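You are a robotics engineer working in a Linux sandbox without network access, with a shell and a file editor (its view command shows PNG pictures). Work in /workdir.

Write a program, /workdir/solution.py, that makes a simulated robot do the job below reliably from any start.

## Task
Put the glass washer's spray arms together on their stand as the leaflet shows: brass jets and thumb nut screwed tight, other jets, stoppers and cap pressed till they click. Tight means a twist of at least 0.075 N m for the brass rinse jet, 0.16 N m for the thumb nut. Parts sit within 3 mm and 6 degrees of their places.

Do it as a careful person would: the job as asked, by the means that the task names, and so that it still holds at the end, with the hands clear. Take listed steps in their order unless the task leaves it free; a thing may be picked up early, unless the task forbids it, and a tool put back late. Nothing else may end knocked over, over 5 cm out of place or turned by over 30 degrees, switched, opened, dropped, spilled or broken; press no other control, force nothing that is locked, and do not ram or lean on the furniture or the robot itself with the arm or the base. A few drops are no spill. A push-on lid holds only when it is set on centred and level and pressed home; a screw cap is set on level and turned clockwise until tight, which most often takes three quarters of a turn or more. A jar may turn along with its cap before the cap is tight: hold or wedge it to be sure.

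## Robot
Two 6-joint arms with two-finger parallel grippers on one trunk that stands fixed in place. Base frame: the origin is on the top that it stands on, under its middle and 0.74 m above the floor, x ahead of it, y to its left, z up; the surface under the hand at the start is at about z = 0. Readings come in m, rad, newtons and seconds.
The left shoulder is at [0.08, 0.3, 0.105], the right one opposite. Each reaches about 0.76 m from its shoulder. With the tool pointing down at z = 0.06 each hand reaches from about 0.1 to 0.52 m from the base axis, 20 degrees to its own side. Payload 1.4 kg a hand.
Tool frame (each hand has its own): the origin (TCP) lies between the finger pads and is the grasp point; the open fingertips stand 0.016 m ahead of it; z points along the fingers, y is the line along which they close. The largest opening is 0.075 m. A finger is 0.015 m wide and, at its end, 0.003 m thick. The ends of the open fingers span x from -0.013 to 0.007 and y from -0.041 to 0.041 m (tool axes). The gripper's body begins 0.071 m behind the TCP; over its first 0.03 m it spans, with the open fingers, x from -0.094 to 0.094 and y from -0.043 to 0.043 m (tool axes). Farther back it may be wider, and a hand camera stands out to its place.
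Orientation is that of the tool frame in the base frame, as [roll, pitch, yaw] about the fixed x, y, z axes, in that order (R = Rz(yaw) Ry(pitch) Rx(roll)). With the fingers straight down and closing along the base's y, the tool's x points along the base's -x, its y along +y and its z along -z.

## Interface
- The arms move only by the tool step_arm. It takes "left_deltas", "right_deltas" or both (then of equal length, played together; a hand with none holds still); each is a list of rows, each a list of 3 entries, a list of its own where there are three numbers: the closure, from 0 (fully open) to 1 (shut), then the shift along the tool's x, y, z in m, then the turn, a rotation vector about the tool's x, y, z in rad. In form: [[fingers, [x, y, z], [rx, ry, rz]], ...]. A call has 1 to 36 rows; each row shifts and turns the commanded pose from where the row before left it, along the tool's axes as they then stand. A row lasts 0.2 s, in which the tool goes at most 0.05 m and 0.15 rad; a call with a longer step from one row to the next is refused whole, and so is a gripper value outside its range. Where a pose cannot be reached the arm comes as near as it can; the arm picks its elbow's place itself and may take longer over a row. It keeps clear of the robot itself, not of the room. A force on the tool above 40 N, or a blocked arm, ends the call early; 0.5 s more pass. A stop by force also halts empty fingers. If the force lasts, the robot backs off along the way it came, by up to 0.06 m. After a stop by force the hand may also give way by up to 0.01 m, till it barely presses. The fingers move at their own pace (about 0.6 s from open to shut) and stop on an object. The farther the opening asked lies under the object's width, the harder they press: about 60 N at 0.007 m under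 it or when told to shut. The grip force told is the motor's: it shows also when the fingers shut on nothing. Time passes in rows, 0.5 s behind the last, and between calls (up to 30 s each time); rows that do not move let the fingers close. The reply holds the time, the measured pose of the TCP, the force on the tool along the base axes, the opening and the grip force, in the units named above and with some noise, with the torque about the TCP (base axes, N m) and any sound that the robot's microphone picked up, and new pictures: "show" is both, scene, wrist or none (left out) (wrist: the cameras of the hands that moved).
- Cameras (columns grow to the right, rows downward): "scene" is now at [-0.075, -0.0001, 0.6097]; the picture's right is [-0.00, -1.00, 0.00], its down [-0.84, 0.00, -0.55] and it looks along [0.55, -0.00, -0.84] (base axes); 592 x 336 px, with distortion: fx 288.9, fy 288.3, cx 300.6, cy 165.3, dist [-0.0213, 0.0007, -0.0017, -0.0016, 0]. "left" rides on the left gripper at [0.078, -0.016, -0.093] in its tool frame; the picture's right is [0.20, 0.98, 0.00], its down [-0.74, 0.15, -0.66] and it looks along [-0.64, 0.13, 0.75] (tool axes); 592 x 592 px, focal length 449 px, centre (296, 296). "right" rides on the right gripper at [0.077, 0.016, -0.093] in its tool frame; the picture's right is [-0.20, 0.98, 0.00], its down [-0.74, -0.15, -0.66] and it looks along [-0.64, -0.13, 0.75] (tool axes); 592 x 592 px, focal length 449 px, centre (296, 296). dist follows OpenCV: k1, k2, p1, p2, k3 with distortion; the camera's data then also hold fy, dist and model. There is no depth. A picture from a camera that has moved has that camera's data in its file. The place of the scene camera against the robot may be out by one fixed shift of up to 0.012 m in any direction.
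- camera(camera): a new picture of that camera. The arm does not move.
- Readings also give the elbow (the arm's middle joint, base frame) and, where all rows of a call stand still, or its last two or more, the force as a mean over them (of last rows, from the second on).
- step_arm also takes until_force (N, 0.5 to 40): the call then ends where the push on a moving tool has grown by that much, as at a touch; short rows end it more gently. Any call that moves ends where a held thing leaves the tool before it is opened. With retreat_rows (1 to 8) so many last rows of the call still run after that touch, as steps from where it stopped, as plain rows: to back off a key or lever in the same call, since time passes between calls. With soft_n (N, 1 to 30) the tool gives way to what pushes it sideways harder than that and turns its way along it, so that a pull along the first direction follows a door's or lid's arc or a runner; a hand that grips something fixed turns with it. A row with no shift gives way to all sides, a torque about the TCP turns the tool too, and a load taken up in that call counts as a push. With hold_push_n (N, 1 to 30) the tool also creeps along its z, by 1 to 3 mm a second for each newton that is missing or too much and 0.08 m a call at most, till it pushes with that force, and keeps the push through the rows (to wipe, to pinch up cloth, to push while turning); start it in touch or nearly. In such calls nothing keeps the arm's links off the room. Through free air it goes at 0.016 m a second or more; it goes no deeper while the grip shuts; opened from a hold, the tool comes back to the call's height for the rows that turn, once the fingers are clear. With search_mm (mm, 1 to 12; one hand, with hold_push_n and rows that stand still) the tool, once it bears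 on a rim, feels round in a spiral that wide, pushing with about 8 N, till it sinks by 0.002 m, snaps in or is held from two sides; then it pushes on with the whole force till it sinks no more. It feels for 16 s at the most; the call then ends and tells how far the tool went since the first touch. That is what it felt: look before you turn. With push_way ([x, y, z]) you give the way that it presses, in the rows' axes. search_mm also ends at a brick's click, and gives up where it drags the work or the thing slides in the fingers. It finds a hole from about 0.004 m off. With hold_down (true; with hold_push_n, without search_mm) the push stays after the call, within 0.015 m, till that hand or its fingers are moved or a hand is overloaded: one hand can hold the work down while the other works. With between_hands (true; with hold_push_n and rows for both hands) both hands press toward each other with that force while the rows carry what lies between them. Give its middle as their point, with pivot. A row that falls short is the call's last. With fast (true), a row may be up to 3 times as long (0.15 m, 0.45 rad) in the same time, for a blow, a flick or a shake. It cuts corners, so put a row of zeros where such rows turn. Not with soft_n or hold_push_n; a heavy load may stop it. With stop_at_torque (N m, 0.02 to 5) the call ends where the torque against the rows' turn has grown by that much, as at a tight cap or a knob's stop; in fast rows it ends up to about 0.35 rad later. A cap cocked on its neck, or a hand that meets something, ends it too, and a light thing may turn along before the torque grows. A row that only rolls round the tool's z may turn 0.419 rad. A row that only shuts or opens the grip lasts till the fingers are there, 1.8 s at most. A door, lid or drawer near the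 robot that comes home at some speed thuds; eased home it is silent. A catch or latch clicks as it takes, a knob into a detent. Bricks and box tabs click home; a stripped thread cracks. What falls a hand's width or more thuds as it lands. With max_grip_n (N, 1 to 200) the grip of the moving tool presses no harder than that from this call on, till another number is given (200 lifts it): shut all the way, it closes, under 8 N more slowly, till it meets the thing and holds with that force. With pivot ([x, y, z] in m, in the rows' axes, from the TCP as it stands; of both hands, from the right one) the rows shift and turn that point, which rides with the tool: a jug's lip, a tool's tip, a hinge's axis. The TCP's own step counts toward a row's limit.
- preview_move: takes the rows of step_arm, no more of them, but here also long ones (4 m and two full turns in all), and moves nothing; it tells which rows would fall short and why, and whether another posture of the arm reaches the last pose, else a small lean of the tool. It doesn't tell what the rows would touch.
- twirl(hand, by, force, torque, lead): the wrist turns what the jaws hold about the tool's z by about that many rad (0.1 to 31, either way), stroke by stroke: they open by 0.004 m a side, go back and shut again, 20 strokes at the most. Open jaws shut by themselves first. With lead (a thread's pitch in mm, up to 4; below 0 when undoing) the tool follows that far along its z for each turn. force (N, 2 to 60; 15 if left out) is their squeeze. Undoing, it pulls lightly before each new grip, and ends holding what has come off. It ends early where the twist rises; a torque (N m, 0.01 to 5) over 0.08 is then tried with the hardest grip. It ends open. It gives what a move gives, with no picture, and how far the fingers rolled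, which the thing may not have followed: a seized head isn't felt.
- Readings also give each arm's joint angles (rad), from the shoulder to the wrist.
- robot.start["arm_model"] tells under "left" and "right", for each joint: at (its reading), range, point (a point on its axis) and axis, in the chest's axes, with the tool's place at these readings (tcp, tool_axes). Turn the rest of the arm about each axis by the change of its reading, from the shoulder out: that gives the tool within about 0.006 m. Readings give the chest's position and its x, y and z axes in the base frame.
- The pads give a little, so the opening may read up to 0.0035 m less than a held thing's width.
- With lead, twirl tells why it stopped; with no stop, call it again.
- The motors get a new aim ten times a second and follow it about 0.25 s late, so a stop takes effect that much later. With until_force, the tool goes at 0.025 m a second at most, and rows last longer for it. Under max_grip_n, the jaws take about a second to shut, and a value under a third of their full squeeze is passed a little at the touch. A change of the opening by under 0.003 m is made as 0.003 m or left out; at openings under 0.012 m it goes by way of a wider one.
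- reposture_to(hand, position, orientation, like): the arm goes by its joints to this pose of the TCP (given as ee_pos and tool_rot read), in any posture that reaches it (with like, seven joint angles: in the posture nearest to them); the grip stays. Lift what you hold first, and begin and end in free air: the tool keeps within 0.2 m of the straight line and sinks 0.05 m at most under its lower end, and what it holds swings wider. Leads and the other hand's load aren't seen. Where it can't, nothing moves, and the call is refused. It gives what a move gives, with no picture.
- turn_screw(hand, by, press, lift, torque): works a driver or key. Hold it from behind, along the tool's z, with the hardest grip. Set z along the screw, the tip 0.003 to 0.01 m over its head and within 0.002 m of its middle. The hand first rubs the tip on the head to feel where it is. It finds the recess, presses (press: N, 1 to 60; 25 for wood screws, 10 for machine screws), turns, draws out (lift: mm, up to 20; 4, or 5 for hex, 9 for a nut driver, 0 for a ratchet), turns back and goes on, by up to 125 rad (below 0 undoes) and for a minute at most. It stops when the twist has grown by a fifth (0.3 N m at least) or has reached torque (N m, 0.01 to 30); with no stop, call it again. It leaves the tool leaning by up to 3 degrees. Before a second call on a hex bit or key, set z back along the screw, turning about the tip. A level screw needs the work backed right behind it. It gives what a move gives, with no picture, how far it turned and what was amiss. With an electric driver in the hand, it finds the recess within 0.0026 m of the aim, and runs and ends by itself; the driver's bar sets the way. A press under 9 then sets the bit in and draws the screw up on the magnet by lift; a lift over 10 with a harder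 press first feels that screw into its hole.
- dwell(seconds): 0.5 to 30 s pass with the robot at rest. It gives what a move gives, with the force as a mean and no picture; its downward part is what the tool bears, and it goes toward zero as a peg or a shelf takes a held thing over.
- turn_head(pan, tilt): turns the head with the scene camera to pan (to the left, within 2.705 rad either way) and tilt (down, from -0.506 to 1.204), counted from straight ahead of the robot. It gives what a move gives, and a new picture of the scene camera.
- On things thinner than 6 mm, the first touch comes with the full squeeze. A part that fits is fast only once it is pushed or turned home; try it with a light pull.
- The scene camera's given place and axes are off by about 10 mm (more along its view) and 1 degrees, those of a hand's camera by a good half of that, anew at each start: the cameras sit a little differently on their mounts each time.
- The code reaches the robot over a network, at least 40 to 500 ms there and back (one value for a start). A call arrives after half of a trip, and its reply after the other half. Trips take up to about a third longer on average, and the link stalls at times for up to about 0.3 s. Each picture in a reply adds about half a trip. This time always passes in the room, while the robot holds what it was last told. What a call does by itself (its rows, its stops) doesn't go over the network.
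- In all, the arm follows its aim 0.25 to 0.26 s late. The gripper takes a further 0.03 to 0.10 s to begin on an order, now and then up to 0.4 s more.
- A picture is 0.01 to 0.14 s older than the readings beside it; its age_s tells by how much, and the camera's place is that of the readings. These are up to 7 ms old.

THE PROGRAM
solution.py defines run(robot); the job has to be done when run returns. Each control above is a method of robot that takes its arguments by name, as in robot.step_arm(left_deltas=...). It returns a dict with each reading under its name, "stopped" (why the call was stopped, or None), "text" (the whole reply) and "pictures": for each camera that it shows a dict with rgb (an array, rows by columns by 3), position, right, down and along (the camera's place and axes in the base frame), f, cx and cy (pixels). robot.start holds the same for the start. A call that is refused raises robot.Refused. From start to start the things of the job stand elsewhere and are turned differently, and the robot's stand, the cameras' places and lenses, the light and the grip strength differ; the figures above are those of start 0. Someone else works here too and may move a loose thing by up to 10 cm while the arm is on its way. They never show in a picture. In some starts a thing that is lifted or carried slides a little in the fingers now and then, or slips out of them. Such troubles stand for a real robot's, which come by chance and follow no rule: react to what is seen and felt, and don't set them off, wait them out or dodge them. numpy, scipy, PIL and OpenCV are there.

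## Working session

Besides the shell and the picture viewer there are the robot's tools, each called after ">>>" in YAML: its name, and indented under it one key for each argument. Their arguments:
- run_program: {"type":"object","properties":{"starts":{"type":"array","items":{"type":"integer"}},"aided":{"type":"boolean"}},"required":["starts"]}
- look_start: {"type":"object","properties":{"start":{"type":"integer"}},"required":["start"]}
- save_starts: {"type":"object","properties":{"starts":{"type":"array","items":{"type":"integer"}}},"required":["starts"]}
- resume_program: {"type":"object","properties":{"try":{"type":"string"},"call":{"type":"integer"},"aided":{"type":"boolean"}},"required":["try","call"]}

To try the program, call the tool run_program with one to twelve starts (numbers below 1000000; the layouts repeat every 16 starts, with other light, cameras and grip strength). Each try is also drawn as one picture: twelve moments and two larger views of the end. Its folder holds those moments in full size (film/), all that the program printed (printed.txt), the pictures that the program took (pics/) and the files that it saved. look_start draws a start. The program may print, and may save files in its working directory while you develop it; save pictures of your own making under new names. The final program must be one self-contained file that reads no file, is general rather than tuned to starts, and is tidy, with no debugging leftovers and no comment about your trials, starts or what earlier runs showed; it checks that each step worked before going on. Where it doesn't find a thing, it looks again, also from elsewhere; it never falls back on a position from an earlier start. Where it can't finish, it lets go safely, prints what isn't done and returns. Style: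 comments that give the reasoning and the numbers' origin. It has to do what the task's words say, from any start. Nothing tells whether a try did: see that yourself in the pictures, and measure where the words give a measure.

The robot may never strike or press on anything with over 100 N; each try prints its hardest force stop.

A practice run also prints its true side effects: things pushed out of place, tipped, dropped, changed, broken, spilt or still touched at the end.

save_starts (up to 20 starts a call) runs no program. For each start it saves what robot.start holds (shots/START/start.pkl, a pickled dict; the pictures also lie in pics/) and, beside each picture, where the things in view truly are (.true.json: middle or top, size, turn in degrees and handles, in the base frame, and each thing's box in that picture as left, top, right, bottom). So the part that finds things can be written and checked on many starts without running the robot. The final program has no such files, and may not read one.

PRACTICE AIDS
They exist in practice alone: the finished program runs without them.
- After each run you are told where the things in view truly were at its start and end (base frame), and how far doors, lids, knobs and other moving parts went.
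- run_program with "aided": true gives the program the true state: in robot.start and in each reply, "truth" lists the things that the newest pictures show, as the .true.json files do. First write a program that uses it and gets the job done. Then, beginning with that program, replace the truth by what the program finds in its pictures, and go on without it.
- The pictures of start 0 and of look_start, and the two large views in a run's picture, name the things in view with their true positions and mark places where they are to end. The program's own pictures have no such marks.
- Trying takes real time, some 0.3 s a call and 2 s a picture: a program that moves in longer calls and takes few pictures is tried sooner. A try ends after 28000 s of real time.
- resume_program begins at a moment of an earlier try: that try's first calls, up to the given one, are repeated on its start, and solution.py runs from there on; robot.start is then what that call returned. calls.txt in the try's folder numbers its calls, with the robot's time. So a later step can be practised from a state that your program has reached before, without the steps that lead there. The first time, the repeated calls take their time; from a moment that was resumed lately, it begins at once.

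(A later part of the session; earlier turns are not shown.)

```bash
cd /workdir && cat src/30_vision.py
```

```text
# ---------------------------------------------------------------- finding a body in a picture

def sample(image, uv):
    """The image at sub-pixel places; zero outside it."""
    flat = uv.reshape(-1, 2).astype(np.float32)
    padded = np.vstack([flat, np.zeros((-len(flat) % 1024 + 1024, 2), np.float32)]).reshape(-1, 1024, 2)
    values = cv2.remap(image, padded, None, cv2.INTER_LINEAR).reshape((-1,) + image.shape[2:])
    return values[:len(flat)].reshape(uv.shape[:-1] + image.shape[2:])


def edge_weight(contrast):
    """0 to 1. Grain and soft shadows change the brightness by under 3 % a pixel, true edges by over 10 %."""
    return contrast ** 2 / (contrast ** 2 + .045 ** 2)


def agreement(field, normals):
    """From 1 where the edge field runs as the normals say to -1 where it crosses them."""
    u, v = np.moveaxis(normals, -1, 0)
    return field[..., 0] * (u * u - v * v) + field[..., 1] * 2 * u * v


def camera_pose(picture):
    axes = np.array([picture['right'], picture['down'], picture['along']]).T
    return frame(rot(turn_of(axes)), picture['position'])


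class Fit:
    """Where a body was found.

    info and pull are the normal equations of the edges alone about `pose`. `score` is the share of the edges
    that showed where they should, and `all_round` that share among those running in the worst direction: a
    part mistaken for a piece of some straight edge has a good score but is poor all round.
    """

    def __init__(self, pose, info=np.zeros((6, 6)), pull=np.zeros(6), score=0, all_round=0):
        self.pose, self.info, self.pull, self.score, self.all_round = pose, info, pull, score, all_round


class View:
    """One picture, its camera's pose, and which of its pixels are free of the hand."""

    def __init__(self, picture):
        self.rgb, self.f, self.pose = picture['rgb'], picture['f'], camera_pose(picture)
        self.centre = np.array([picture['cx'], picture['cy']]) - .5
        if 'dist' in picture:
            lens = [np.array([[self.f, 0, self.centre[0]], [0, fy, self.centre[1]], [0, 0, 1]])
                    for fy in (picture['fy'], self.f)]
            self.rgb = cv2.undistort(self.rgb, lens[0], np.array(picture['dist'], float), None, lens[1])
        self.smooth = cv2.GaussianBlur(self.rgb.astype(np.float32), (0, 0), .8)
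        self.free = np.pad(np.ones(np.subtract(self.rgb.shape[:2], 6), np.float32), 3)
        self.fields = {}

    @property
    def eye(self):
        return self.pose[:3, 3]

    def project(self, points):
        local = (points - self.eye) @ self.pose[:3, :3]
        return self.centre + self.f * local[..., :2] / np.maximum(local[..., 2:], MM)

    def scale(self, points):
        """Pixels per metre at these points."""
        return self.f / np.maximum((points - self.eye) @ self.pose[:3, 2], MM)

    def ground(self, uv, height):
        """Where the rays of these pixels come down to a height; rays that don't end far away."""
        rays = np.concatenate([(uv - self.centre) / self.f, np.ones_like(uv[..., :1])], -1) @ self.pose[:3, :3].T
        return self.eye + rays * ((height - self.eye[2]) / np.minimum(rays[..., 2], -1e-3))[..., None]

    def shows(self, points):
        return sample(self.free, self.project(points)) > .99

    def colours(self):
        """Hue and shade of each pixel, as Part gives them. White is the brightest of what is nearly grey."""
        logs = np.log(self.smooth + 3)
        grey = logs[self.free > 0][::17]
        grey = grey[np.ptp(grey, axis=1) <= max(.35, np.percentile(np.ptp(grey, axis=1), 10))]
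        logs = logs - np.median(grey[grey[:, 1] >= np.percentile(grey[:, 1], 75)], 0)
        return logs @ np.array([[1, 0, 0], [-1, -1, 1], [0, 1, 0]], np.float32)

    def silhouette(self, things, grow=0):
        mask = np.zeros(self.free.shape, np.uint8)
        for thing in things:
            for shape in thing.kind.shapes:
                corners = apply(thing.pose, shape.corners)
                corners = self.project(corners[(corners - self.eye) @ self.pose[:3, 2] > 10 * MM])
                if len(corners):
                    cv2.fillConvexPoly(mask, cv2.convexHull(corners.round().astype(np.int32)), 1)
        return cv2.dilate(mask, np.ones((2 * grow + 1,) * 2, np.uint8)) > 0

    def field(self, blur):
        """The direction of the edges as (cos, sin) of twice their normal's angle, scaled by their weight."""
        if blur not in self.fields:
            if blur:
                self.fields[blur] = cv2.GaussianBlur(self.field(0), (0, 0), blur) * np.hypot(1, blur / 1.5)
            else:
                gx, gy = (cv2.Sobel(self.smooth, cv2.CV_32F, *d) / 8 for d in ((1, 0), (0, 1)))
                double = np.dstack([(gx * gx - gy * gy).sum(2), (2 * gx * gy).sum(2)])
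                power = norm(double, axis=2) + 1e-6
                weight = edge_weight(np.sqrt(power) / (self.smooth.mean(2) + 25))
                self.fields[0] = double * (weight * self.free / power)[..., None]
        return self.fields[blur]

    def edges(self, body, M, gap, others):
        """Points about `gap` pixels apart on the edges that neither the hand nor other things hide."""
        step = gap * norm(apply(M, body.middle) - self.eye) / self.f
        points, ways = body.outline(apply(inv(M), self.eye), step)
        placed = apply(M, points)
        seen = self.shows(placed)
        for other in others:
            seen[seen] = ~other.hides(placed[seen], self.eye)
        return points[seen], ways[seen]

    def draw(self, points, ways, M):
        """Where a body's edge points lie in the room and in the picture, and their normals in the picture."""
        placed = apply(M, points)
        uv = self.project(placed)
        return placed, uv, unit(self.project(apply(M, points + ways * 1e-4)) - uv)[..., ::-1] * [-1, 1]

    def seek(self, uv, normals, reach):
        """How many pixels along each normal the nearest clear edge lies, and that edge's weight."""
        steps = np.arange(-reach - 2, reach + 2.1, .5)
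        line = uv[:, None] + steps[:, None] * normals[:, None]
        side = (normals[:, ::-1] * [1.5, -1.5])[:, None]
        profile = sum(sample(self.smooth, line + k * side) for k in (-1, 0, 1)) / 3
        slope = norm(profile[:, 2:] - profile[:, :-2], axis=2)
        before, here, after = slope[:, :-2], slope[:, 1:-1], slope[:, 2:]
        free = cv2.erode(sample(self.free, line), np.ones((1, 7), np.uint8))[:, 2:-2] > .99
        contrast = here / (profile.mean(2)[:, 2:-2] + 25)
        weight = edge_weight(contrast) * ((here >= before) & (here > after) & free)
        place = steps[2:-2] + .25 * np.clip((before - after) / np.minimum(before - 2 * here + after, -1e-9), -1, 1)
        best = np.arange(len(uv)), (weight * contrast ** .25 * np.exp(-(steps[2:-2] / reach) ** 2)).argmax(1)
        found = sample(self.field(0), uv + place[best][:, None] * normals)
        return place[best], weight[best] * np.clip(agreement(unit(found), normals), 0, 1) ** 2

    def rates(self, points, normals, M):
        """Pixels that each point moves along its normal per shift and turn of the body."""
        local = (points - self.eye) @ self.pose[:3, :3]
        g = np.c_[normals, -(normals * local[:, :2]).sum(1) / local[:, 2]] * self.f / local[:, 2:]
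        g = g @ self.pose[:3, :3].T
        return np.c_[g, np.cross(points - M[:3, 3], g)]

    def fit(self, body, M, doubt, prior=None, reaches=(5, 3, 2, 2), gap=4, others=()):
        """Draws the body from M onto the picture's edges; it is expected at `prior` with covariance `doubt`."""
        prior, hold = M if prior is None else prior, inv(doubt)
        for reach in reaches:
            points, uv, normals = self.draw(*self.edges(body, M, gap, others), M)
            if len(points) < 8:
                return Fit(M)
            miss, weight = self.seek(uv, normals, reach)
            J, astray, step = self.rates(points, normals, M), offset(M, prior), np.zeros(6)
            for width in reach / np.arange(1, 5):
                # Neighbouring points share their errors, so a long outline counts as no more than 60 of them.
                w = weight / (1 + ((miss - J @ step) / width) ** 2) ** 2 * min(1, 60 / len(points))
                info = J.T @ (J * w[:, None])
                step = np.linalg.solve(info + hold, J.T @ (w * miss) - hold @ astray)
            M, miss = nudge(M, step), miss - J @ step
        shown, facing = weight * np.exp(-.5 * miss ** 2), (normals @ heading(np.arange(8) * np.pi / 8)[:, :2].T) ** 4
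        return Fit(M, info, J.T @ (w * miss), shown.sum() / (len(shown) + 4), (shown @ facing / (facing.sum(0) + 2)).min())

    def strays(self, thing):
        """The length of the edges inside a thing's outline that it doesn't explain, over that of its own."""
        own = self.draw(*self.edges(thing.kind, thing.pose, 1.5, ()), thing.pose)[1]
        inside = np.argwhere(self.silhouette([thing]))[::3, ::-1]
        if not len(own) or not len(inside):
            return 1
        inside = inside[cKDTree(own).query(inside)[0] > 2.5]
        return (norm(self.field(0)[inside[:, 1], inside[:, 0]], axis=1) ** 3).sum() / (1.5 * len(own))

    def match(self, points, ways, poses, blur):
        """A quick measure of how many of these edge points lie on the picture's edges, for many poses."""
        _, uv, normals = self.draw(points, ways, poses)
        return agreement(sample(self.field(blur), uv), normals).sum(-1)

    def find(self, body, prior, doubt, gap=4, others=()):
        """Like fit, for any doubt: random poses are first bred towards the edges, from blurred to sharp."""
        points, ways = self.edges(body, prior, gap, others)
        if len(points) < 8:
            return Fit(prior)
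        points, ways = points[::1 + len(points) // 120], ways[::1 + len(points) // 120]
        J = self.rates(*self.draw(points, ways, prior)[::2], prior)
        mean, cover, hold, rng = np.zeros(6), doubt, inv(doubt), np.random.default_rng(0)
        for _ in range(5):
            blur = np.sqrt(((J @ cover) * J).sum(1).mean()) / 3
            if blur < .8:
                break
            steps = rng.multivariate_normal(mean, 1.5 * cover, int(np.clip(200 * blur, 200, 1500)), method='eigh')
            merit = self.match(points, ways, nudge(prior, steps), min(round(blur), 6))
            best = steps[np.argsort(((steps @ hold) * steps).sum(1) / 10 - merit)[:len(steps) // 100 + 10]]
            mean, cover = best[:6].mean(0), np.cov(best.T) + .02 * cover
        return self.fit(body, nudge(prior, mean), doubt, prior, gap=gap, others=others)
```

```bash
cd /workdir && cat src/60_world.py
```

```text
# ---------------------------------------------------------------- what is where

LOCAL_DOUBT = spread(.6, .15)  # of a hand's pose, what a calibration of the links leaves unexplained
FIT_DOUBT = spread(.25, .1)  # of a fitted pose, from the errors of the shapes themselves
ON_TABLE = spread((15, 15, .2), (.05, .05, 4))
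INVENTORY = {RING: 3, WASH_ARM: 1, SLEEVE: 1, RINSE_ARM: 1, BLUE_JET: 4, ORANGE_JET: 2, STOPPER: 2, BRASS_JET: 4,
             NUT: 1, CAP: 1}


class Head:
    """The scene camera, as an owner of errors like an arm."""

    def __init__(self, picture):
        self.camera = camera_pose(picture)

    def correct(self, change):
        self.camera = nudge(self.camera, change)

    def rates(self):
        return np.eye(6)


class World:
    """One Kalman filter over the errors of the cameras' poses and the poses of all things.

    Whatever a picture shows thus both locates that thing and calibrates the arm that took the picture.
    """

    def __init__(self, arms):
        self.arms, self.cover, self.slots, self.built = arms, np.zeros((0, 0)), {}, []
        for arm in arms:
            self.enter(arm, arm.doubt())

    @property
    def things(self):
        return [owner for owner in self.slots if isinstance(owner, Thing)]

    def loose(self, kind=None):
        return [thing for thing in self.things
                if isinstance(thing.kind, Part) and kind in (None, thing.kind) and thing not in self.built]

    def enter(self, owner, doubt):
        self.slots[owner] = np.arange(len(doubt)) + len(self.cover)
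        self.cover = block_diag(self.cover, doubt)
        return owner

    def attach(self, thing, host, doubt):
        """Enters a thing that sits on another, and so shares what isn't known about that one's pose."""
        self.enter(thing, doubt)
        share = np.eye(len(self.cover))
        share[np.ix_(self.slots[thing], self.slots[host])] = lever(thing.pose[:3, 3] - host.pose[:3, 3])
        self.cover = share @ self.cover @ share.T
        thing.host = host
        self.built.append(thing)
        return thing

    def loosen(self, thing, doubt):
        """Allows for a move of a thing, together with all that sits on it."""
        share, moved = np.zeros((len(self.cover), 6)), [thing]
        for other in self.built:
            moved += [other] * (other.host in moved)
        for other in moved:
            share[self.slots[other]] = lever(other.pose[:3, 3] - thing.pose[:3, 3])
        self.cover += share @ doubt @ share.T

    def forget(self, thing):
        gone, self.built = self.slots.pop(thing), [other for other in self.built if other is not thing]
        self.cover = np.delete(np.delete(self.cover, gone, 0), gone, 1)
        self.slots = {owner: slot - 6 * (slot[0] > gone[0]) for owner, slot in self.slots.items()}

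    def sight(self, view, thing):
        """How the thing's pose as the camera sees it depends on the filter's state."""
        H = np.zeros((6, len(self.cover)))
        H[:, self.slots[view.owner]] = -lever(thing.pose[:3, 3] - view.eye) @ view.owner.rates()
        if thing in self.slots:
            H[:, self.slots[thing]] = np.eye(6)
        return H

    def in_front(self, view, point, radius, but=None):
        """The things that may hide something of a ball."""
        way = point - view.eye
        return [thing for thing in self.things if thing is not but and not norm(
            np.cross(thing.middle - view.eye, unit(way))) > thing.kind.radius + radius]

    def observe(self, view, thing, least=.3):
        """Fits a known thing and, if that share of its edges is there, learns from it. Returns the fit."""
        H = self.sight(view, thing)
        doubt, gap = H @ self.cover @ H.T + FIT_DOUBT, 3 + 2 * thing.kind.long
        others = self.in_front(view, thing.middle, thing.kind.radius, thing)
        fit = view.find(thing.kind, thing.pose, doubt, gap, others)
        if fit.score < .55 and thing not in self.built:  # perhaps it was nudged, or placed wrongly from a poor view
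            nudged = spread((4, 4, 3), 2) if isinstance(thing.kind, Part) else spread((4, 4, .2), (.05, .05, 1))
            wider = view.find(thing.kind, thing.pose, doubt + nudged, gap, others)
            if wider.score > max(fit.score + .12, least + .1) and wider.all_round > .3:
                self.loosen(thing, nudged)
                fit, doubt = wider, doubt + nudged
        if fit.score > least:
            gain = self.cover @ H.T @ inv(np.eye(6) + fit.info @ doubt)
            change = gain @ (fit.info @ offset(fit.pose, thing.pose) + fit.pull)
            self.cover -= gain @ fit.info @ H @ self.cover
            self.cover = (self.cover + self.cover.T) / 2
            for owner, slot in self.slots.items():
                owner.correct(change[slot])
            view.pose = view.owner.camera
        return fit

    def locate_furniture(self, picture):
        """Finds the large things in a picture of the scene camera, each by trying it all over its end of the table."""
        view = View(picture)
        view.owner = self.head = self.enter(Head(picture), spread(10, 1))

        def locate(body, xs, ys, yaws):
            places = np.array(list(itertools.product(np.arange(*xs, 6 * MM), np.arange(*ys, 6 * MM), [0])))
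            found = []
            for R in rot(np.outer(np.arange(*yaws, 3) * DEG, UP)):
                points, ways = view.edges(body, frame(R, places.mean(0)), 4, ())
                merit = view.match(points[::1 + len(points) // 90], ways[::1 + len(points) // 90], frame(R, places), 1)
                found.append((merit.max() / len(points[::1 + len(points) // 90]), frame(R, places[merit.argmax()])))
            fits = [view.fit(body, M, spread((5, 5, 8), (.7, .7, 2)), gap=3)
                    for _, M in sorted(found, key=lambda pair: -pair[0])[:5]]
            best = max(fits, key=lambda fit: fit.score)
            x, y, yaw = *best.pose[:2, 3], np.arctan2(best.pose[1, 0], best.pose[0, 0])
            thing = self.enter(Thing(body, frame(rot(yaw * UP), (x, y, 0))), ON_TABLE)
            thing.score = self.observe(view, thing, .2).score
            return thing

        self.stand = locate(STAND, (.18, .46), (-.28, .1), (0, 180))
        self.boards = [locate(ARM_BOARD, (.24, .42), (.12, .38), (-15, 16)),
                       locate(JET_BOARD, (.24, .42), (-.53, -.28), (-15, 16))]
        self.tub = locate(TUB, (.2, .4), (.42, .66), (-6, 7))
        self.leaflet = locate(LEAFLET, (.44, .6), (-.22, .12), (-9, 10))

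    def floor(self, points, margin=0):
        """The height of the table or board under these points."""
        on = [(np.abs(apply(inv(board.pose), points)[..., :2]) < BOARD_HALF + margin).all(-1) for board in self.boards]
        return np.any(on, 0) * BOARD_TOP

    def obstacles(self, around, but=(), detail=.05):
        """Points on all that a hand working about these places could meet; they lie closer near the first."""
        around = np.reshape(around, (-1, 3))
        things = [thing for thing in self.things if thing not in (*but, *self.boards)] + self.fixtures() + ROBOT
        points = []
        for thing in things:
            few = apply(thing.pose, thing.kind.few_dots)
            points.append(few)
            if norm(few - around[0], axis=1).min() < detail:
                points.append(thing.dots[norm(thing.dots - around[0], axis=1) < detail])
        points = np.vstack(points)
        return points[(points[:, 2] > 3 * MM) & (cKDTree(around).query(points)[0] < .25)]

    def fixtures(self):
        return [Thing(body, board.pose) for body, board in zip((ARM_FIXTURES, JET_FIXTURES), self.boards)]

    def take_in(self, arm, picture):
        """Learns from a picture of this hand's camera about every known thing in it."""
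        # What the calibration leaves unexplained changes smoothly with the posture.
        kept = min(.97, np.exp(-norm(arm.q - arm.looked_from) / .6))
        local, arm.looked_from = self.slots[arm][48:], arm.q
        self.cover[local] *= kept
        self.cover[:, local] *= kept
        self.cover[np.ix_(local, local)] += (1 - kept ** 2) * LOCAL_DOUBT
        arm.correct(np.r_[np.zeros(48), (kept - 1) * arm.error[48:]])
        view = View(picture)
        view.owner, view.pose, view.fits = arm, arm.camera, {}
        hand = arm.fingers() + [Thing(RAIL, arm.pose)]
        if arm.held:
            self.check_hold(view, arm)
            hand.append(Thing(arm.held.kind, arm.pose @ arm.held.pose))
        view.free[view.silhouette(hand, 4)] = 0
        view.fields.clear()
        shown = {thing: view.shows(apply(thing.pose, thing.kind.dots[::7])).mean()
                 for thing in self.things if thing not in (self.tub, self.leaflet)}
        for thing in sorted(shown, key=lambda thing: -shown[thing] * view.scale(thing.middle) * thing.kind.radius):
            if shown[thing] > .1 and view.scale(thing.middle) > (600 if thing.kind.long else 1300):
                view.fits[thing] = self.observe(view, thing, .4 if thing.kind.long else .5)
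        return view

    @staticmethod
    def check_hold(view, arm):
        """Measures how the held part sits between the pads, where it may have slid or tipped since the last look."""
        held, turn = arm.held, np.kron(np.eye(2), arm.pose[:3, :3])
        fits = []
        for slide in spread((.3, .05, .3), (.2, 1, .2)), spread((3, .2, 3), (1, 8, 1)):
            doubt = turn @ (held.doubt + slide) @ turn.T
            fit = view.find(held.kind, arm.pose @ held.pose, doubt, 3 + 2 * held.kind.long, arm.fingers())
            fits.append((fit.score - .06 * len(fits), fit, doubt))
        held.score, fit, doubt = max(fits, key=lambda entry: entry[0])
        if held.score > .3:
            held.pose, held.doubt = inv(arm.pose) @ fit.pose, turn.T @ inv(inv(doubt) + fit.info / 4) @ turn

    def seeds(self, view, least):
        """Places within the arms' reach where something at least that round shows, the roundest first."""
        step, blur, finest = (1, 0, 0) if view.owner is self.head else (3, 2, 1150)
        uv = np.mgrid[:view.free.shape[1]:step, :view.free.shape[0]:step].T.astype(float)
        points = view.ground(uv, .015)
        scale = view.scale(points)
        reach = np.min([norm(points - arm.chain.points[0], axis=2) for arm in self.arms], 0)
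        searched = (view.free > 0) & ~view.silhouette([self.tub, self.leaflet])
        searched = searched[::step, ::step] & (scale > finest) & (reach < .62) & (reach > .08)
        angles, merit = np.arange(14) * 2 * np.pi / 14, np.zeros(scale.shape, np.float32)
        for radius in 7.5 * MM, 10.5 * MM, 15.5 * MM:
            circle = uv[searched, None] + radius * scale[searched, None, None] * heading(angles)[:, :2]
            found = sample(view.field(blur), circle).reshape(len(circle), 28) @ heading(2 * angles)[:, :2].ravel() / 14
            merit[searched] = np.maximum(merit[searched], found)
        peaks = (merit > least) & (merit == cv2.dilate(merit, np.ones((7, 7))))
        # A part lies on the bare table or a board; round patches of cloths and of the room have none about them.
        colours = view.colours[::step, ::step]
        bare = (norm(colours[..., :2], axis=2) < .12) & (colours[..., 2] > -.8) | (self.floor(view.ground(uv, 0)) > 0)
        circle = uv[peaks, None] + .022 * scale[peaks, None, None] * heading(angles)[:, :2]
        free = sample(view.free, circle)
        peaks[peaks] = (sample(bare.astype(np.float32), circle / step) * free).sum(1) > .45 * free.sum(1)
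        return points[peaks][np.argsort(-merit[peaks])]

    def explains(self, view, point):
        """Whether a known thing is what shows at this point."""
        beyond = view.ground(view.project(point), -.01)[None]
        return any(norm(np.cross(thing.middle - point, unit(point - view.eye))) < .012 or thing.hides(beyond, view.eye)[0]
                   for thing in self.in_front(view, point, .01) if thing not in self.boards)

    def locate_arm(self, view, kind, hubs):
        """Tries a spray arm in all directions about each of these places."""
        turns, doubt = rot(np.outer(np.arange(0, 180, 2) * DEG, UP)), spread((4, 4, 8), (3, 3, 2))
        points, ways = kind.outline(.5 * UP, 6 * MM)
        poses = np.array([frame(turns, view.ground(view.project(hub), height + .02) - .02 * UP)
                          for hub in hubs for height in (.006, .017)]).reshape(-1, 4, 4)  # lying, or in its cradles
        fits = [view.fit(kind, M, doubt, reaches=(3, 2, 2), gap=2)
                for M in poses[np.argsort(-view.match(points, ways, poses, 0))[:8]]]
        best = max(fits, key=lambda fit: fit.score, default=Fit(None))
        if best.score > .35:
            thing = self.enter(Thing(kind, best.pose), doubt)
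            thing.score = self.observe(view, thing).score

    def glance(self, picture):
        """Enters what the scene camera shows. A small part is six pixels wide there: a guess, to be checked."""
        view = View(picture)
        view.owner, view.pose, view.fits = self.head, self.head.camera, {}
        for thing in [self.stand, *self.boards]:
            self.observe(view, thing)
        seeds = self.seeds(view, .66)
        for kind in WASH_ARM, RINSE_ARM:
            known = [thing for thing in self.things if thing.kind is kind]
            if not known or known[0] not in self.built and self.observe(view, known[0]).score < .35:
                for thing in known:
                    self.forget(thing)
                self.locate_arm(view, kind, [point for point in seeds if not self.explains(view, point)])
        fixtures = cKDTree(np.vstack([thing.dots for thing in self.fixtures()]))
        for point in seeds:
            uv = view.project(point)
            *hue, shade = np.median(sample(view.colours, uv + heading(np.arange(8.))[:, :2] * view.scale(point) * 5 * MM), 0)
            kind = min((BLUE_JET, ORANGE_JET, CAP, BRASS_JET, STOPPER), key=lambda kind: norm(hue - .7 * kind.hue))
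            on_blue = self.floor(point) and point[1] > self.stand.pose[1, 3]  # dark and blue shows through holes there
            if on_blue and kind in (BLUE_JET, STOPPER) or kind is STOPPER and shade > -.8:
                if fixtures.query(point)[0] < .008:
                    continue
                kind = max((RING, NUT, SLEEVE), key=lambda kind: next(self.rough_fits(kind, view, uv))[0])
            if not self.explains(view, point):
                middle = view.ground(uv, self.floor(point) + .7 * kind.height) - .7 * kind.height * UP
                self.enter(Thing(kind, frame(p=middle)), spread((5, 5, 1), (2, 2, 20)))

    def rests(self, kind, view, uv):
        """The poses in which a part that shows about at this pixel may rest, each with its doubt."""
        flat, leaning = spread((3, 3, .3), (.5, .5, 12)), spread((3, 3, 2), (8, 8, 12))
        round_about = rot(np.outer(np.arange(12) * 30 * DEG, UP))
        spins = rot(np.outer([0, 20, 40] if kind is BRASS_JET else [0], DEG * UP))
        ways = [(R, flat) for R in spins]
        if kind not in (RING, SLEEVE, NUT):
            ways += [(R @ rot(np.pi * EY), flat) for R in spins]
        ways += [(R @ rot(np.pi / 2 * EY) @ rot(30 * DEG * UP), spread((3, 3, .5), (2, 2, 12)))
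                 for R in round_about[:6 if kind in (RING, SLEEVE, NUT) else 12]]
        ways += [(R @ rot(22 * DEG * EY), leaning) for R in round_about[::2]]
        for floor in {float(self.floor(view.ground(uv, .015), margin)) for margin in (-.016, .016)}:
            for R, doubt in ways:
                height = floor - ((kind.dots - kind.middle) @ R[2]).min()
                yield frame(R, view.ground(uv, height) - R @ kind.middle), doubt

    def rough_fits(self, kind, view, uv):
        """(merit, pose, doubt) for each way in which this kind could lie at the pixel."""
        shifts = np.array(list(itertools.product(np.arange(-6, 7, 2), np.arange(-6, 7, 2), [0], [0], [0], [0]))) * MM
        for M, doubt in self.rests(kind, view, uv):
            points, ways = view.edges(kind, M, 5, ())
            merit = view.match(points, ways, nudge(M, shifts), 1) / (len(points) + 5)
            yield merit.max(), nudge(M, shifts[merit.argmax()]), doubt

    def identify(self, view, point, but=None):
        """The small part that best explains what shows about there, and the doubt of its resting pose."""
        uv, scale = view.project(point), view.scale(point)
        hue = np.median(sample(view.colours, uv + np.mgrid[-2:3, -2:3].T * 2.5 * MM * scale), (0, 1))[:2]
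        H = self.sight(view, Thing(None, frame(p=point)))
        unsure = H @ self.cover @ H.T * np.outer(*[[0, 0, 1, 1, 1, 0]] * 2) + FIT_DOUBT
        rough = [(*entry, kind) for kind in INVENTORY if not kind.long and norm(hue - kind.hue) < .45
                 for entry in self.rough_fits(kind, view, uv)]
        best = Thing(None, None), None
        for merit, M, doubt, kind in sorted(rough, key=lambda entry: -entry[0])[:7]:
            if merit > .25:
                fit = view.find(kind, M, doubt + unsure, 3, self.in_front(view, point, kind.radius, but))
                thing = Thing(kind, fit.pose)
                thing.score, thing.scale = self.merit(view, thing, fit), scale
                if thing.score > max(best[0].score, .3):
                    thing.pose = nudge(M, offset(fit.pose, M) * (np.diag(doubt) > [0, 0, 1e-6, .002, .002, 0]))
                    best = thing, doubt
        return best

    @staticmethod
    def merit(view, thing, fit):
        """How well a fitted part explains the picture: its edges are there, no others, and the colour is right."""
        dots = thing.dots
        dots = dots[view.shows(dots) & ~thing.hides(dots + unit(view.eye - dots) * MM, view.eye)]
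        if len(dots) < 10 or fit.score < .3:
            return 0
        inner = np.argsort(norm(view.project(dots) - view.project(thing.middle), axis=1))[:len(dots) * 2 // 3]
        *hue, shade = np.median(sample(view.colours, view.project(dots[inner])), 0)
        if norm(hue - thing.kind.hue) > .28 or not thing.kind.shade[0] < shade < thing.kind.shade[1]:
            return 0
        return (fit.score + 2 * fit.all_round) / 3 - .5 * view.strays(thing)

    def adopt(self, view, thing, doubt):
        """Enters a newly found part, unless a better one already fills its room; those that are worse go."""
        inside = thing.middle + (thing.dots - thing.middle) * .7
        rivals = [other for other in self.loose() if cKDTree(inside).query(
            other.middle + (other.dots - other.middle) * .7)[0].min() < 2.5 * MM]
        if all(other.score + other.kind.radius < thing.score + thing.kind.radius for other in rivals):
            for other in rivals:
                self.forget(other)
            view.fits[thing] = self.observe(view, self.enter(thing, doubt))

    def recheck(self, view, thing, merit):
        """Tries all other ways that a known part could lie, and drops it if it isn't there."""
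        new, doubt = self.identify(view, thing.middle, thing)
        if new.score > merit + .04 or merit < .25:
            self.forget(thing)
            if new.kind:
                self.adopt(view, new, doubt)
        else:
            thing.score, thing.scale = merit, view.scale(thing.middle)

    def search(self, view, near, within):
        """Brings the list of small loose parts about a place up to date with this picture."""
        for thing in self.loose():
            if not thing.kind.long and norm(thing.middle - near) < within and thing in view.fits and thing in self.slots and self.in_view(view, thing) > .8:
                merit = self.merit(view, thing, view.fits[thing])
                if merit < .25 or merit < .7 and view.scale(thing.middle) > 1.2 * thing.scale:
                    self.recheck(view, thing, merit)
                elif merit > thing.score:
                    thing.score, thing.scale = merit, view.scale(thing.middle)
        for point in self.seeds(view, .34)[:25]:
            if norm(point - near) < within and not self.explains(view, point):
                thing, doubt = self.identify(view, point)
                if thing.score > .42:
                    self.adopt(view, thing, doubt)

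    def in_view(self, view, thing):
        """The share of a thing that neither the hand nor other things hide."""
        dots = thing.dots[::5]
        seen = view.shows(dots)
        for other in self.in_front(view, thing.middle, thing.kind.radius, thing):
            if other not in self.boards:
                seen &= ~other.hides(dots, view.eye)
        return seen.mean()
```

```bash
cd /workdir && cat src/75_plan.py src/80_job.py dev/tail.py dev/exp.py dev/ed.py
```

```text
# ---------------------------------------------------------------- choosing how to hold a part

REGRASP = 3  # what setting a part down and taking it anew costs, in the units of strain()


class Seat:
    """A place for a kind of part, in the axes of the thing that takes it, and how it is put there.

    The part first meets its host `depth` above the seat. Heights are in mm.
    """

    def __init__(self, kind, how, host, at, depth, R=np.eye(3)):
        self.kind, self.how, self.host, self.depth = kind, how, host, depth * MM
        self.place = frame(R, np.array(at) * MM)

    @property
    def pose(self):
        return self.host.pose @ self.place


class Planner:
    """Weighs all holds on a part by how well they suit both where it lies and where it is to go."""

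    def __init__(self, world):
        self.world = world

    def strain(self, arm, poses, opening, rises, points, own=None):
        """What it costs to have the tool at each of these heights above each pose; infinite where it can't be.

        Joints near their stops, a leaning tool and little room round the hand all add to it.
        """
        shape, poses = poses.shape[:-2], poses.reshape(-1, 4, 4)
        cost = np.full((len(rises), len(poses)), np.inf)
        alive = np.flatnonzero((poses[:, 2, 2] < -.45) & (np.abs(poses[:, 2, 1]) < .6))
        for row, rise in zip(cost, rises):
            if len(alive):
                slack = arm.chain.slack(arm.angles_for(raised(poses[alive], rise)))
                alive, slack = alive[slack > .04], slack[slack > .04]
            if len(alive):
                gap, height = arm.gaps(raised(poses[alive], rise), opening, points, self.world.floor)
                if own is not None:  # the part itself is meant to be no farther than ROOM / 2 from the pads
                    gap = np.minimum(gap, 1.5 * arm.gaps(raised(poses[alive], rise), opening, own, self.world.floor)[0])
                row[alive] = (np.maximum(0, 1 - slack / .25) ** 2 * 2 + (1 + poses[alive, 2, 2]) * 2
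                              + np.maximum(0, 1 - gap / (7 * MM)) ** 2 * 4 + np.maximum(0, 1 - height / (4 * MM)) ** 2 * 2)
                row[alive[(gap < -2 * MM) | (height < .3 * MM)]] = np.inf
                alive = alive[np.isfinite(row[alive])]
        return np.maximum.accumulate(cost).reshape((len(rises),) + shape)

    def taking(self, arm, thing):
        """The cost of each hold on a part where it lies."""
        kind = thing.kind
        points = self.world.obstacles(thing.middle, [thing])
        own = apply(thing.pose, kind.few_dots)
        cost = self.strain(arm, thing.pose @ holds(kind)[2], kind.width + ROOM, (.035, .012, 0), points, own)[-1]
        return cost + (kind is BRASS_JET) * np.abs(np.sin(3 * SPINS))

    def putting(self, arm, seat, poses):
        """The cost of each of these tool poses for a part on its seat, and how far above it the hand must let go."""
        rises = np.r_[seat.depth + HOVER, np.linspace(max(0, seat.depth - 33 * MM), 0, int(seat.depth / .012) + 1)]
        points = self.world.obstacles(seat.pose[:3, 3])
        cost = self.strain(arm, poses, seat.kind.width + .7 * ROOM, rises, points)[1:]
        cost = cost + ((rises[1:] / (30 * MM)) ** 2).reshape((-1,) + (1,) * (cost.ndim - 1))
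        return cost.min(0), rises[1:][cost.argmin(0)]

    def finishing(self, arm, seat):
        """The cost of putting a part on its seat from each hold. A round part may be turned on the way."""
        leans, _, poses = holds(seat.kind)
        cost = self.putting(arm, seat, seat.pose @ poses)[0]
        cost = cost + (leans[:, None] / DEG / {'slip': 60, 'rest': 90, 'press': 22, 'screw': 6}[seat.how]) ** 2
        if seat.kind.long:
            return np.minimum(cost, np.roll(cost, len(SPINS) // 2, 1))
        return np.broadcast_to(cost.min(1, keepdims=True), cost.shape)

    def free_spot(self, kind):
        """A bare place on the table that both arms reach well."""
        spots = np.mgrid[.16:.3:.01, -.26:.12:.01, :1].reshape(3, -1).T
        room = cKDTree(self.world.obstacles(spots, detail=0)[:, :2]).query(spots[:, :2])[0]
        room[self.world.floor(spots, .03) > 0] = 0
        return spots[np.argmax(np.minimum(room, .09) - .1 * norm(spots - [.22, 0, 0], axis=1))]

    def rests(self, kind):
        """The seats on a free spot: upright, then lying in several directions."""
        table, spot = Thing(None, np.eye(4)), self.free_spot(kind) / MM
        lying = [rot(yaw * UP) @ rot(np.pi / 2 * EY) for yaw in SPINS[::3]] * (not kind.long)
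        return [Seat(kind, 'rest', table, spot - R @ kind.middle * [1, 1, 0] / MM - (kind.corners @ R[2]).min() / MM * UP, 0, R)
                for R in [np.eye(3)] + lying]

    def choose(self, things, seat):
        """The best part, arm and hold, and where to put the part next: its seat, or a rest on the way there."""
        arms = self.world.arms
        take = np.array([[self.taking(arm, thing) + 2 * (thing.score < .45) for arm in arms] for thing in things])
        goals, after = [seat], [np.array([self.finishing(arm, seat) for arm in arms])]
        for rest in self.rests(seat.kind):
            least = (take[:, None] + np.array(after)).min()
            if least < take.min() + after[0].min() + REGRASP * min(len(goals), 2):
                break
            there = np.array([self.finishing(arm, rest) for arm in arms])
            goals.append(rest)
            after.append(there + REGRASP + (there + np.min(after[:2], 0)).min())
        total = take[:, None] + np.array(after)
        if not np.isfinite(total.min()):
            raise Setback(f'no hold on a {seat.kind.name} will do')
        which, goal, arm, _, _ = np.unravel_index(total.argmin(), total.shape)
        return things[which], arms[arm], after[goal][arm], goals[goal]


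# ---------------------------------------------------------------- the job

class Job(Hands):
    def __init__(self, robot):
        super().__init__(robot)
        self.planner = Planner(self.world)

    def reach(self, arm, goal, point, tolerance):
        """A short straight move, made good until a point of the tool is where it should be."""
        arm.move(goal, still=1)
        return arm.settle(goal, point, np.array(tolerance) * MM)

    def grasp_for(self, arm, thing, after):
        """The best tool pose on a part, given what each hold costs later. The present attitude is a little preferred."""
        poses = thing.pose @ holds(thing.kind)[2]
        cost = self.planner.taking(arm, thing) + after + .4 * norm(offset(poses, arm.pose)[..., 3:], axis=-1)
        if not np.isfinite(cost.min()):
            raise Setback(f'no hold on the {thing.kind.name} will do')
        return holds(thing.kind)[2][np.unravel_index(cost.argmin(), cost.shape)]

    def look_at(self, arm, thing):
        """The part as it turns out to lie in a new picture."""
        view = self.look(arm, thing.middle)
        found = [other for other in self.world.loose(thing.kind) if norm(other.middle - thing.middle) < .02]
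        if not found:
            raise Setback(f'no {thing.kind.name} lies there')
        found = min(found, key=lambda other: norm(other.middle - thing.middle))
        if found is not thing and found.pose[:3, 2] @ thing.pose[:3, 2] < .95:
            raise Setback(f'the {thing.kind.name} lies otherwise')
        return found

    def pick(self, arm, thing, after):
        kind, world = thing.kind, self.world
        hold = self.grasp_for(arm, thing, after)
        heights = np.arange(.06, .03, -.005)
        poses = raised(thing.pose @ hold, heights)
        self.travel(arm, poses[np.argmax(arm.chain.slack(arm.angles_for(poses)) > .04)], .075)
        thing = self.look_at(arm, thing)
        hold = self.grasp_for(arm, thing, after)
        clear = thing.dots[norm(thing.dots - thing.middle, axis=1) < .03, 2].max() + 12 * MM
        near = raised(thing.pose @ hold, clear - apply(thing.pose @ hold, PAD)[2])
        self.travel(arm, near, kind.width + ROOM)
        arm.settle(near, PAD, 2 * MM)
        thing = self.look_at(arm, thing)
        hold = self.grasp_for(arm, thing, after)
        goal = thing.pose @ hold
        self.reach(arm, raised(goal, clear - apply(goal, PAD)[2] - 3 * MM), PAD, 1.5)
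        self.reach(arm, raised(goal, 1.5 * MM), PAD, (1.5, 1.5, 2.5))
        arm.settle(goal, PAD, 1.2 * MM)
        say('at grasp', (offset(arm.pose, goal) * SC).round(1), arm.force)
        arm.set_opening(0)
        say('width', arm.width, arm.reply[arm.hand + '_grip_force'])
        if not -4.5 * MM < arm.width - kind.width < 3 * MM:
            raise Setback(f'the fingers missed the {kind.name}')
        # The pads centre the part and turn its axis square to them.
        held = inv(arm.pose) @ thing.pose
        square = rot(np.cross(held[:3, 2], unit(held[:3, 2] * [1, 0, 1]))) @ held[:3, :3]
        arm.held = Thing(kind, frame(square, apply(held, kind.grips[0] * UP) * [1, 0, 1] - kind.grips[0] * square[:, 2]))
        arm.held.doubt = spread((1, .15, 1), (.7, 3, 1 if kind.long else 8))
        world.forget(thing)
        arm.move(raised(arm.pose, .03))

    def aim(self, arm, seat, turn, rise):
        """The tool pose that has the held part this far above its seat, turned so about its axis."""
        return seat.pose @ frame(rot(np.multiply.outer(turn, UP)), np.multiply.outer(rise, UP)) @ inv(arm.held.pose)

    def line_up(self, arm, seat):
        """Brings the held part over its seat. Returns its turn there and the height at which to let go."""
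        turns = np.array([0, np.pi]) if seat.kind.long else np.arange(48) * 7.5 * DEG
        self.look(arm)
        cost, rises = self.planner.putting(arm, seat, self.aim(arm, seat, turns, 0))
        say('put cost', cost.min(), rises[cost.argmin()])
        if not np.isfinite(cost.min()):
            raise Setback('this hold will not do')
        turn, point = turns[cost.argmin()], arm.held.pose[:3, 3]
        self.travel(arm, self.aim(arm, seat, turn, seat.depth + HOVER))
        for k in range(4):
            self.look(arm)
            goal = self.aim(arm, seat, turn, seat.depth + HOVER)
            miss = offset(goal @ arm.held.pose, arm.pose @ arm.held.pose)
            say('miss', (miss * SC).round(1))
            if k and norm(miss[:2]) < 1.5 * MM and norm(miss[3:5]) < 1.5 * DEG:
                break
            self.reach(arm, goal, arm.held.pose[:3, 3], (.6, .6, 2))
        ok = self.reach(arm, self.aim(arm, seat, turn, seat.depth + 2.5 * MM), arm.held.pose[:3, 3], (.4, .4, 1.2))
        say('lined', ok, (offset(self.aim(arm, seat, turn, seat.depth), arm.pose) * SC).round(1), arm.force)
        return turn, rises[cost.argmin()]

    def let_go(self, arm, seat, turn, rise=.03):
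        thing, arm.held = Thing(seat.kind, seat.pose @ frame(rot(turn * UP))), None
        arm.set_opening(seat.kind.width + .7 * ROOM)
        self.world.loosen(self.world.stand, spread((1.5, 1.5, 0), (0, 0, .5)))
        return self.world.attach(thing, seat.host, spread((.3, .3, 1), (.4, .4, .6)))

    def slip_on(self, arm, seat):
        turn, rise = self.line_up(arm, seat)
        top = arm.pose
        arm.move(self.aim(arm, seat, turn, rise + MM), pace=.008, still=2)
        say('down', (offset(self.aim(arm, seat, turn, rise), arm.pose) * SC).round(1), arm.force)
        thing = self.let_go(arm, seat, turn)
        arm.move(raised(arm.pose, .025))
        self.look(arm)
        say('placed', (offset(thing.pose, seat.pose) * SC).round(1))
        arm.move(raised(top, .006))
        self.look(arm)
        say('placed', (offset(thing.pose, seat.pose) * SC).round(1))
        return thing

    def fetch(self, seat):
        for _ in range(4):
            try:
                thing, arm, after, goal = self.planner.choose(self.world.loose(seat.kind), seat)
                say('plan', desc(thing), arm.hand, goal.how)
                self.pick(arm, thing, after)
                return arm
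            except Setback as trouble:
                say('setback', trouble)
# ---- development only
import pickle,io,time,os,sys,traceback
np.set_printoptions(suppress=True,linewidth=200,precision=2)
G=globals()
class Pk(pickle.Pickler):
    def persistent_id(s,o):
        if isinstance(o,Rec): return 'robot'
        if isinstance(o,(type,Body)):
            for n,x in G.items():
                if x is o and (isinstance(o,Body) or o.__module__==Body.__module__): return n
class Un(pickle.Unpickler):
    def persistent_load(s,n): return REC if n=='robot' else G[n]
class Rec:
    def __init__(s,robot): s.robot,s.start,s.Refused,s.n,s.log,s.t=robot,robot.start,robot.Refused,0,[],0
    def __getattr__(s,n):
        def f(**k):
            r=getattr(s.robot,n)(**k);s.n+=1;s.t=r.get('time',s.t);s.log.append((n,k,r))
            if r.get('stopped'): say('STOPPED',n,r['stopped'])
            for key in r:
                if 'sound' in key or 'out of reach' in key: say('  >>',key,r[key])
            return r
        return f
def say(*a): print('[%d %.0fs c%.0f]'%(REC.n,REC.t,time.process_time()),*a,file=LOG,flush=True)
def save(job,name):
    with open('ck_%d_%s.pkl'%(REC.n,name.replace(' ','_')),'wb') as f: Pk(f).dump((job,REC.n,REC.start))
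def load(path):
    job,REC.n,REC.start=Un(open(path,'rb')).load();return job
def overlay(v,things,k=1,gap=5):
    im=cv2.resize((255*(v.rgb[:,:,::-1]/255.)**.75).astype(np.uint8),None,fx=k,fy=k,interpolation=cv2.INTER_CUBIC)
    for t,col,oth in things:
        for p in v.draw(*v.edges(t.kind,t.pose,gap,oth),t.pose)[1]: cv2.circle(im,tuple((((p+.5)*k-.5)*8).astype(int)),7,col,-1,cv2.LINE_AA,3)
    return np.ascontiguousarray(im[::-1,::-1])
def nm(t): return getattr(t.kind,'name',None) or [n for n,x in G.items() if x is t.kind][0]
def desc(t): return '%s(%d,%d,%d t%d s%.2f)'%(nm(t),*t.middle*1000,np.degrees(np.arccos(np.clip(t.pose[2,2],-1,1))),t.score)
SC=np.array([1000]*3+[57.3]*3)
_look=Hands.look
def look(self,arm,*a,**k):
    p0=arm.pose_at(arm.angles);a0=arm.angles;before=set(self.world.things);v=_look(self,arm,*a,**k);w=self.world
    o='look %s d=%s'%(arm.hand[0],(offset(arm.pose_at(a0),p0)*SC).round(1))+' '+' '.join('%s:%.2f'%(nm(t)[:5],f.score) for t,f in v.fits.items() if f.score and t.kind.radius>.05)
    if arm.held: h=arm.held;o+=' HELD %.2f p%s ax%s'%(h.score,(h.pose[:3,3]*1000).round(1),(h.pose[:3,2]).round(3))
    o+=''.join(' +'+desc(t) for t in w.things if t not in before)+''.join(' -'+desc(t) for t in before if t not in w.slots)
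    say(o);free=v.free;v.free=np.ones_like(free)
    L=[(t,(0,255,0) if isinstance(t.kind,Part) else (0,0,255),w.in_front(v,t.middle,t.kind.radius,t)+arm.fingers()) for t in v.fits if t in w.slots]
    if arm.held: L.append((Thing(arm.held.kind,arm.pose@arm.held.pose),(0,255,255),arm.fingers()))
    im=overlay(v,L,1.5);v.free=free;cv2.putText(im,str(REC.n),(5,25),0,.9,(0,255,255),2);cv2.imwrite('v%03d.jpg'%REC.n,im);return v
Hands.look=look
def run(robot):
    global REC,LOG
    REC=Rec(robot);LOG=open('log.txt','w')
    try: experiment(REC)
    except Exception: traceback.print_exc(file=LOG);traceback.print_exc(limit=-2)
    finally:
        say('end');pickle.dump((REC.start,REC.log),open('log.pkl','wb'))
def experiment(robot):
    rng=np.random.default_rng(int(abs(robot.start['left_ee_pos'][0])*1e5));H={}
    for h in 'left','right':
        ch=Chain(robot.start,h);C=frame(Rotation.from_euler('xyz',robot.start[h+'_tool_rot']).as_matrix(),robot.start[h+'_ee_pos']);H[h]=[ch,ch.joints(C)]
    def go(goals,n,still):
        k={}
        for h,(ch,c) in H.items():
            P=ch.tool(np.linspace(c,goals[h],n+1));H[h][1]=goals[h]
            k[h+'_deltas']=[[0,s[:3,3].tolist(),turn_of(s[:3,:3]).tolist()] for s in inv(P[:-1])@P[1:]]+[[0,[0,0,0],[0,0,0]]]*still
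        robot.step_arm(**k)
    go({h:H[h][1]-[0,.3,0,0,0,0] for h in H},5,0)
    for r,z,lean,az in (.22,.15,.15,0),(.36,.19,.4,0),(.44,.2,.6,0):
        mid={}
        for h,(ch,c) in H.items():
            a=az+(.15 if h=='left' else -.25);mid[h]=ch.joints(frame(attitude(a,lean),ch.points[0]*[1,1,0]+r*heading(a)+z*UP))
        go(mid,16,2)
        for _ in range(34):
            g={h:np.clip(H[h][1]+rng.choice([0,0,4,10,20,35,70],6)*rng.choice([-1e-3,1e-3],6)*[1,.7,1,1,1,1],mid[h]-.07,mid[h]+.07) for h in H}
            need=max(max(norm(o[:3])/.045,norm(o[3:])/.14) for o in [offset(H[h][0].tool(g[h]),H[h][0].tool(H[h][1])) for h in H])
            go(g,max(int(need)+1,rng.choice([1,1,2,4])),rng.choice([0,0,0,1,2,4]))
def sub(f,a,b):
    f='/workdir/'+f;s=open(f).read();assert s.count(a)==1,(f,s.count(a),a);open(f,'w').write(s.replace(a,b))
def between(f,a,b,new):
    """replaces from a (inclusive) up to b (exclusive; None = end of file)"""
    f='/workdir/'+f;s=open(f).read();assert s.count(a)==1,(f,s.count(a),a);i=s.index(a);j=len(s) if b is None else s.index(b,i+1);open(f,'w').write(s[:i]+new+s[j:])
```

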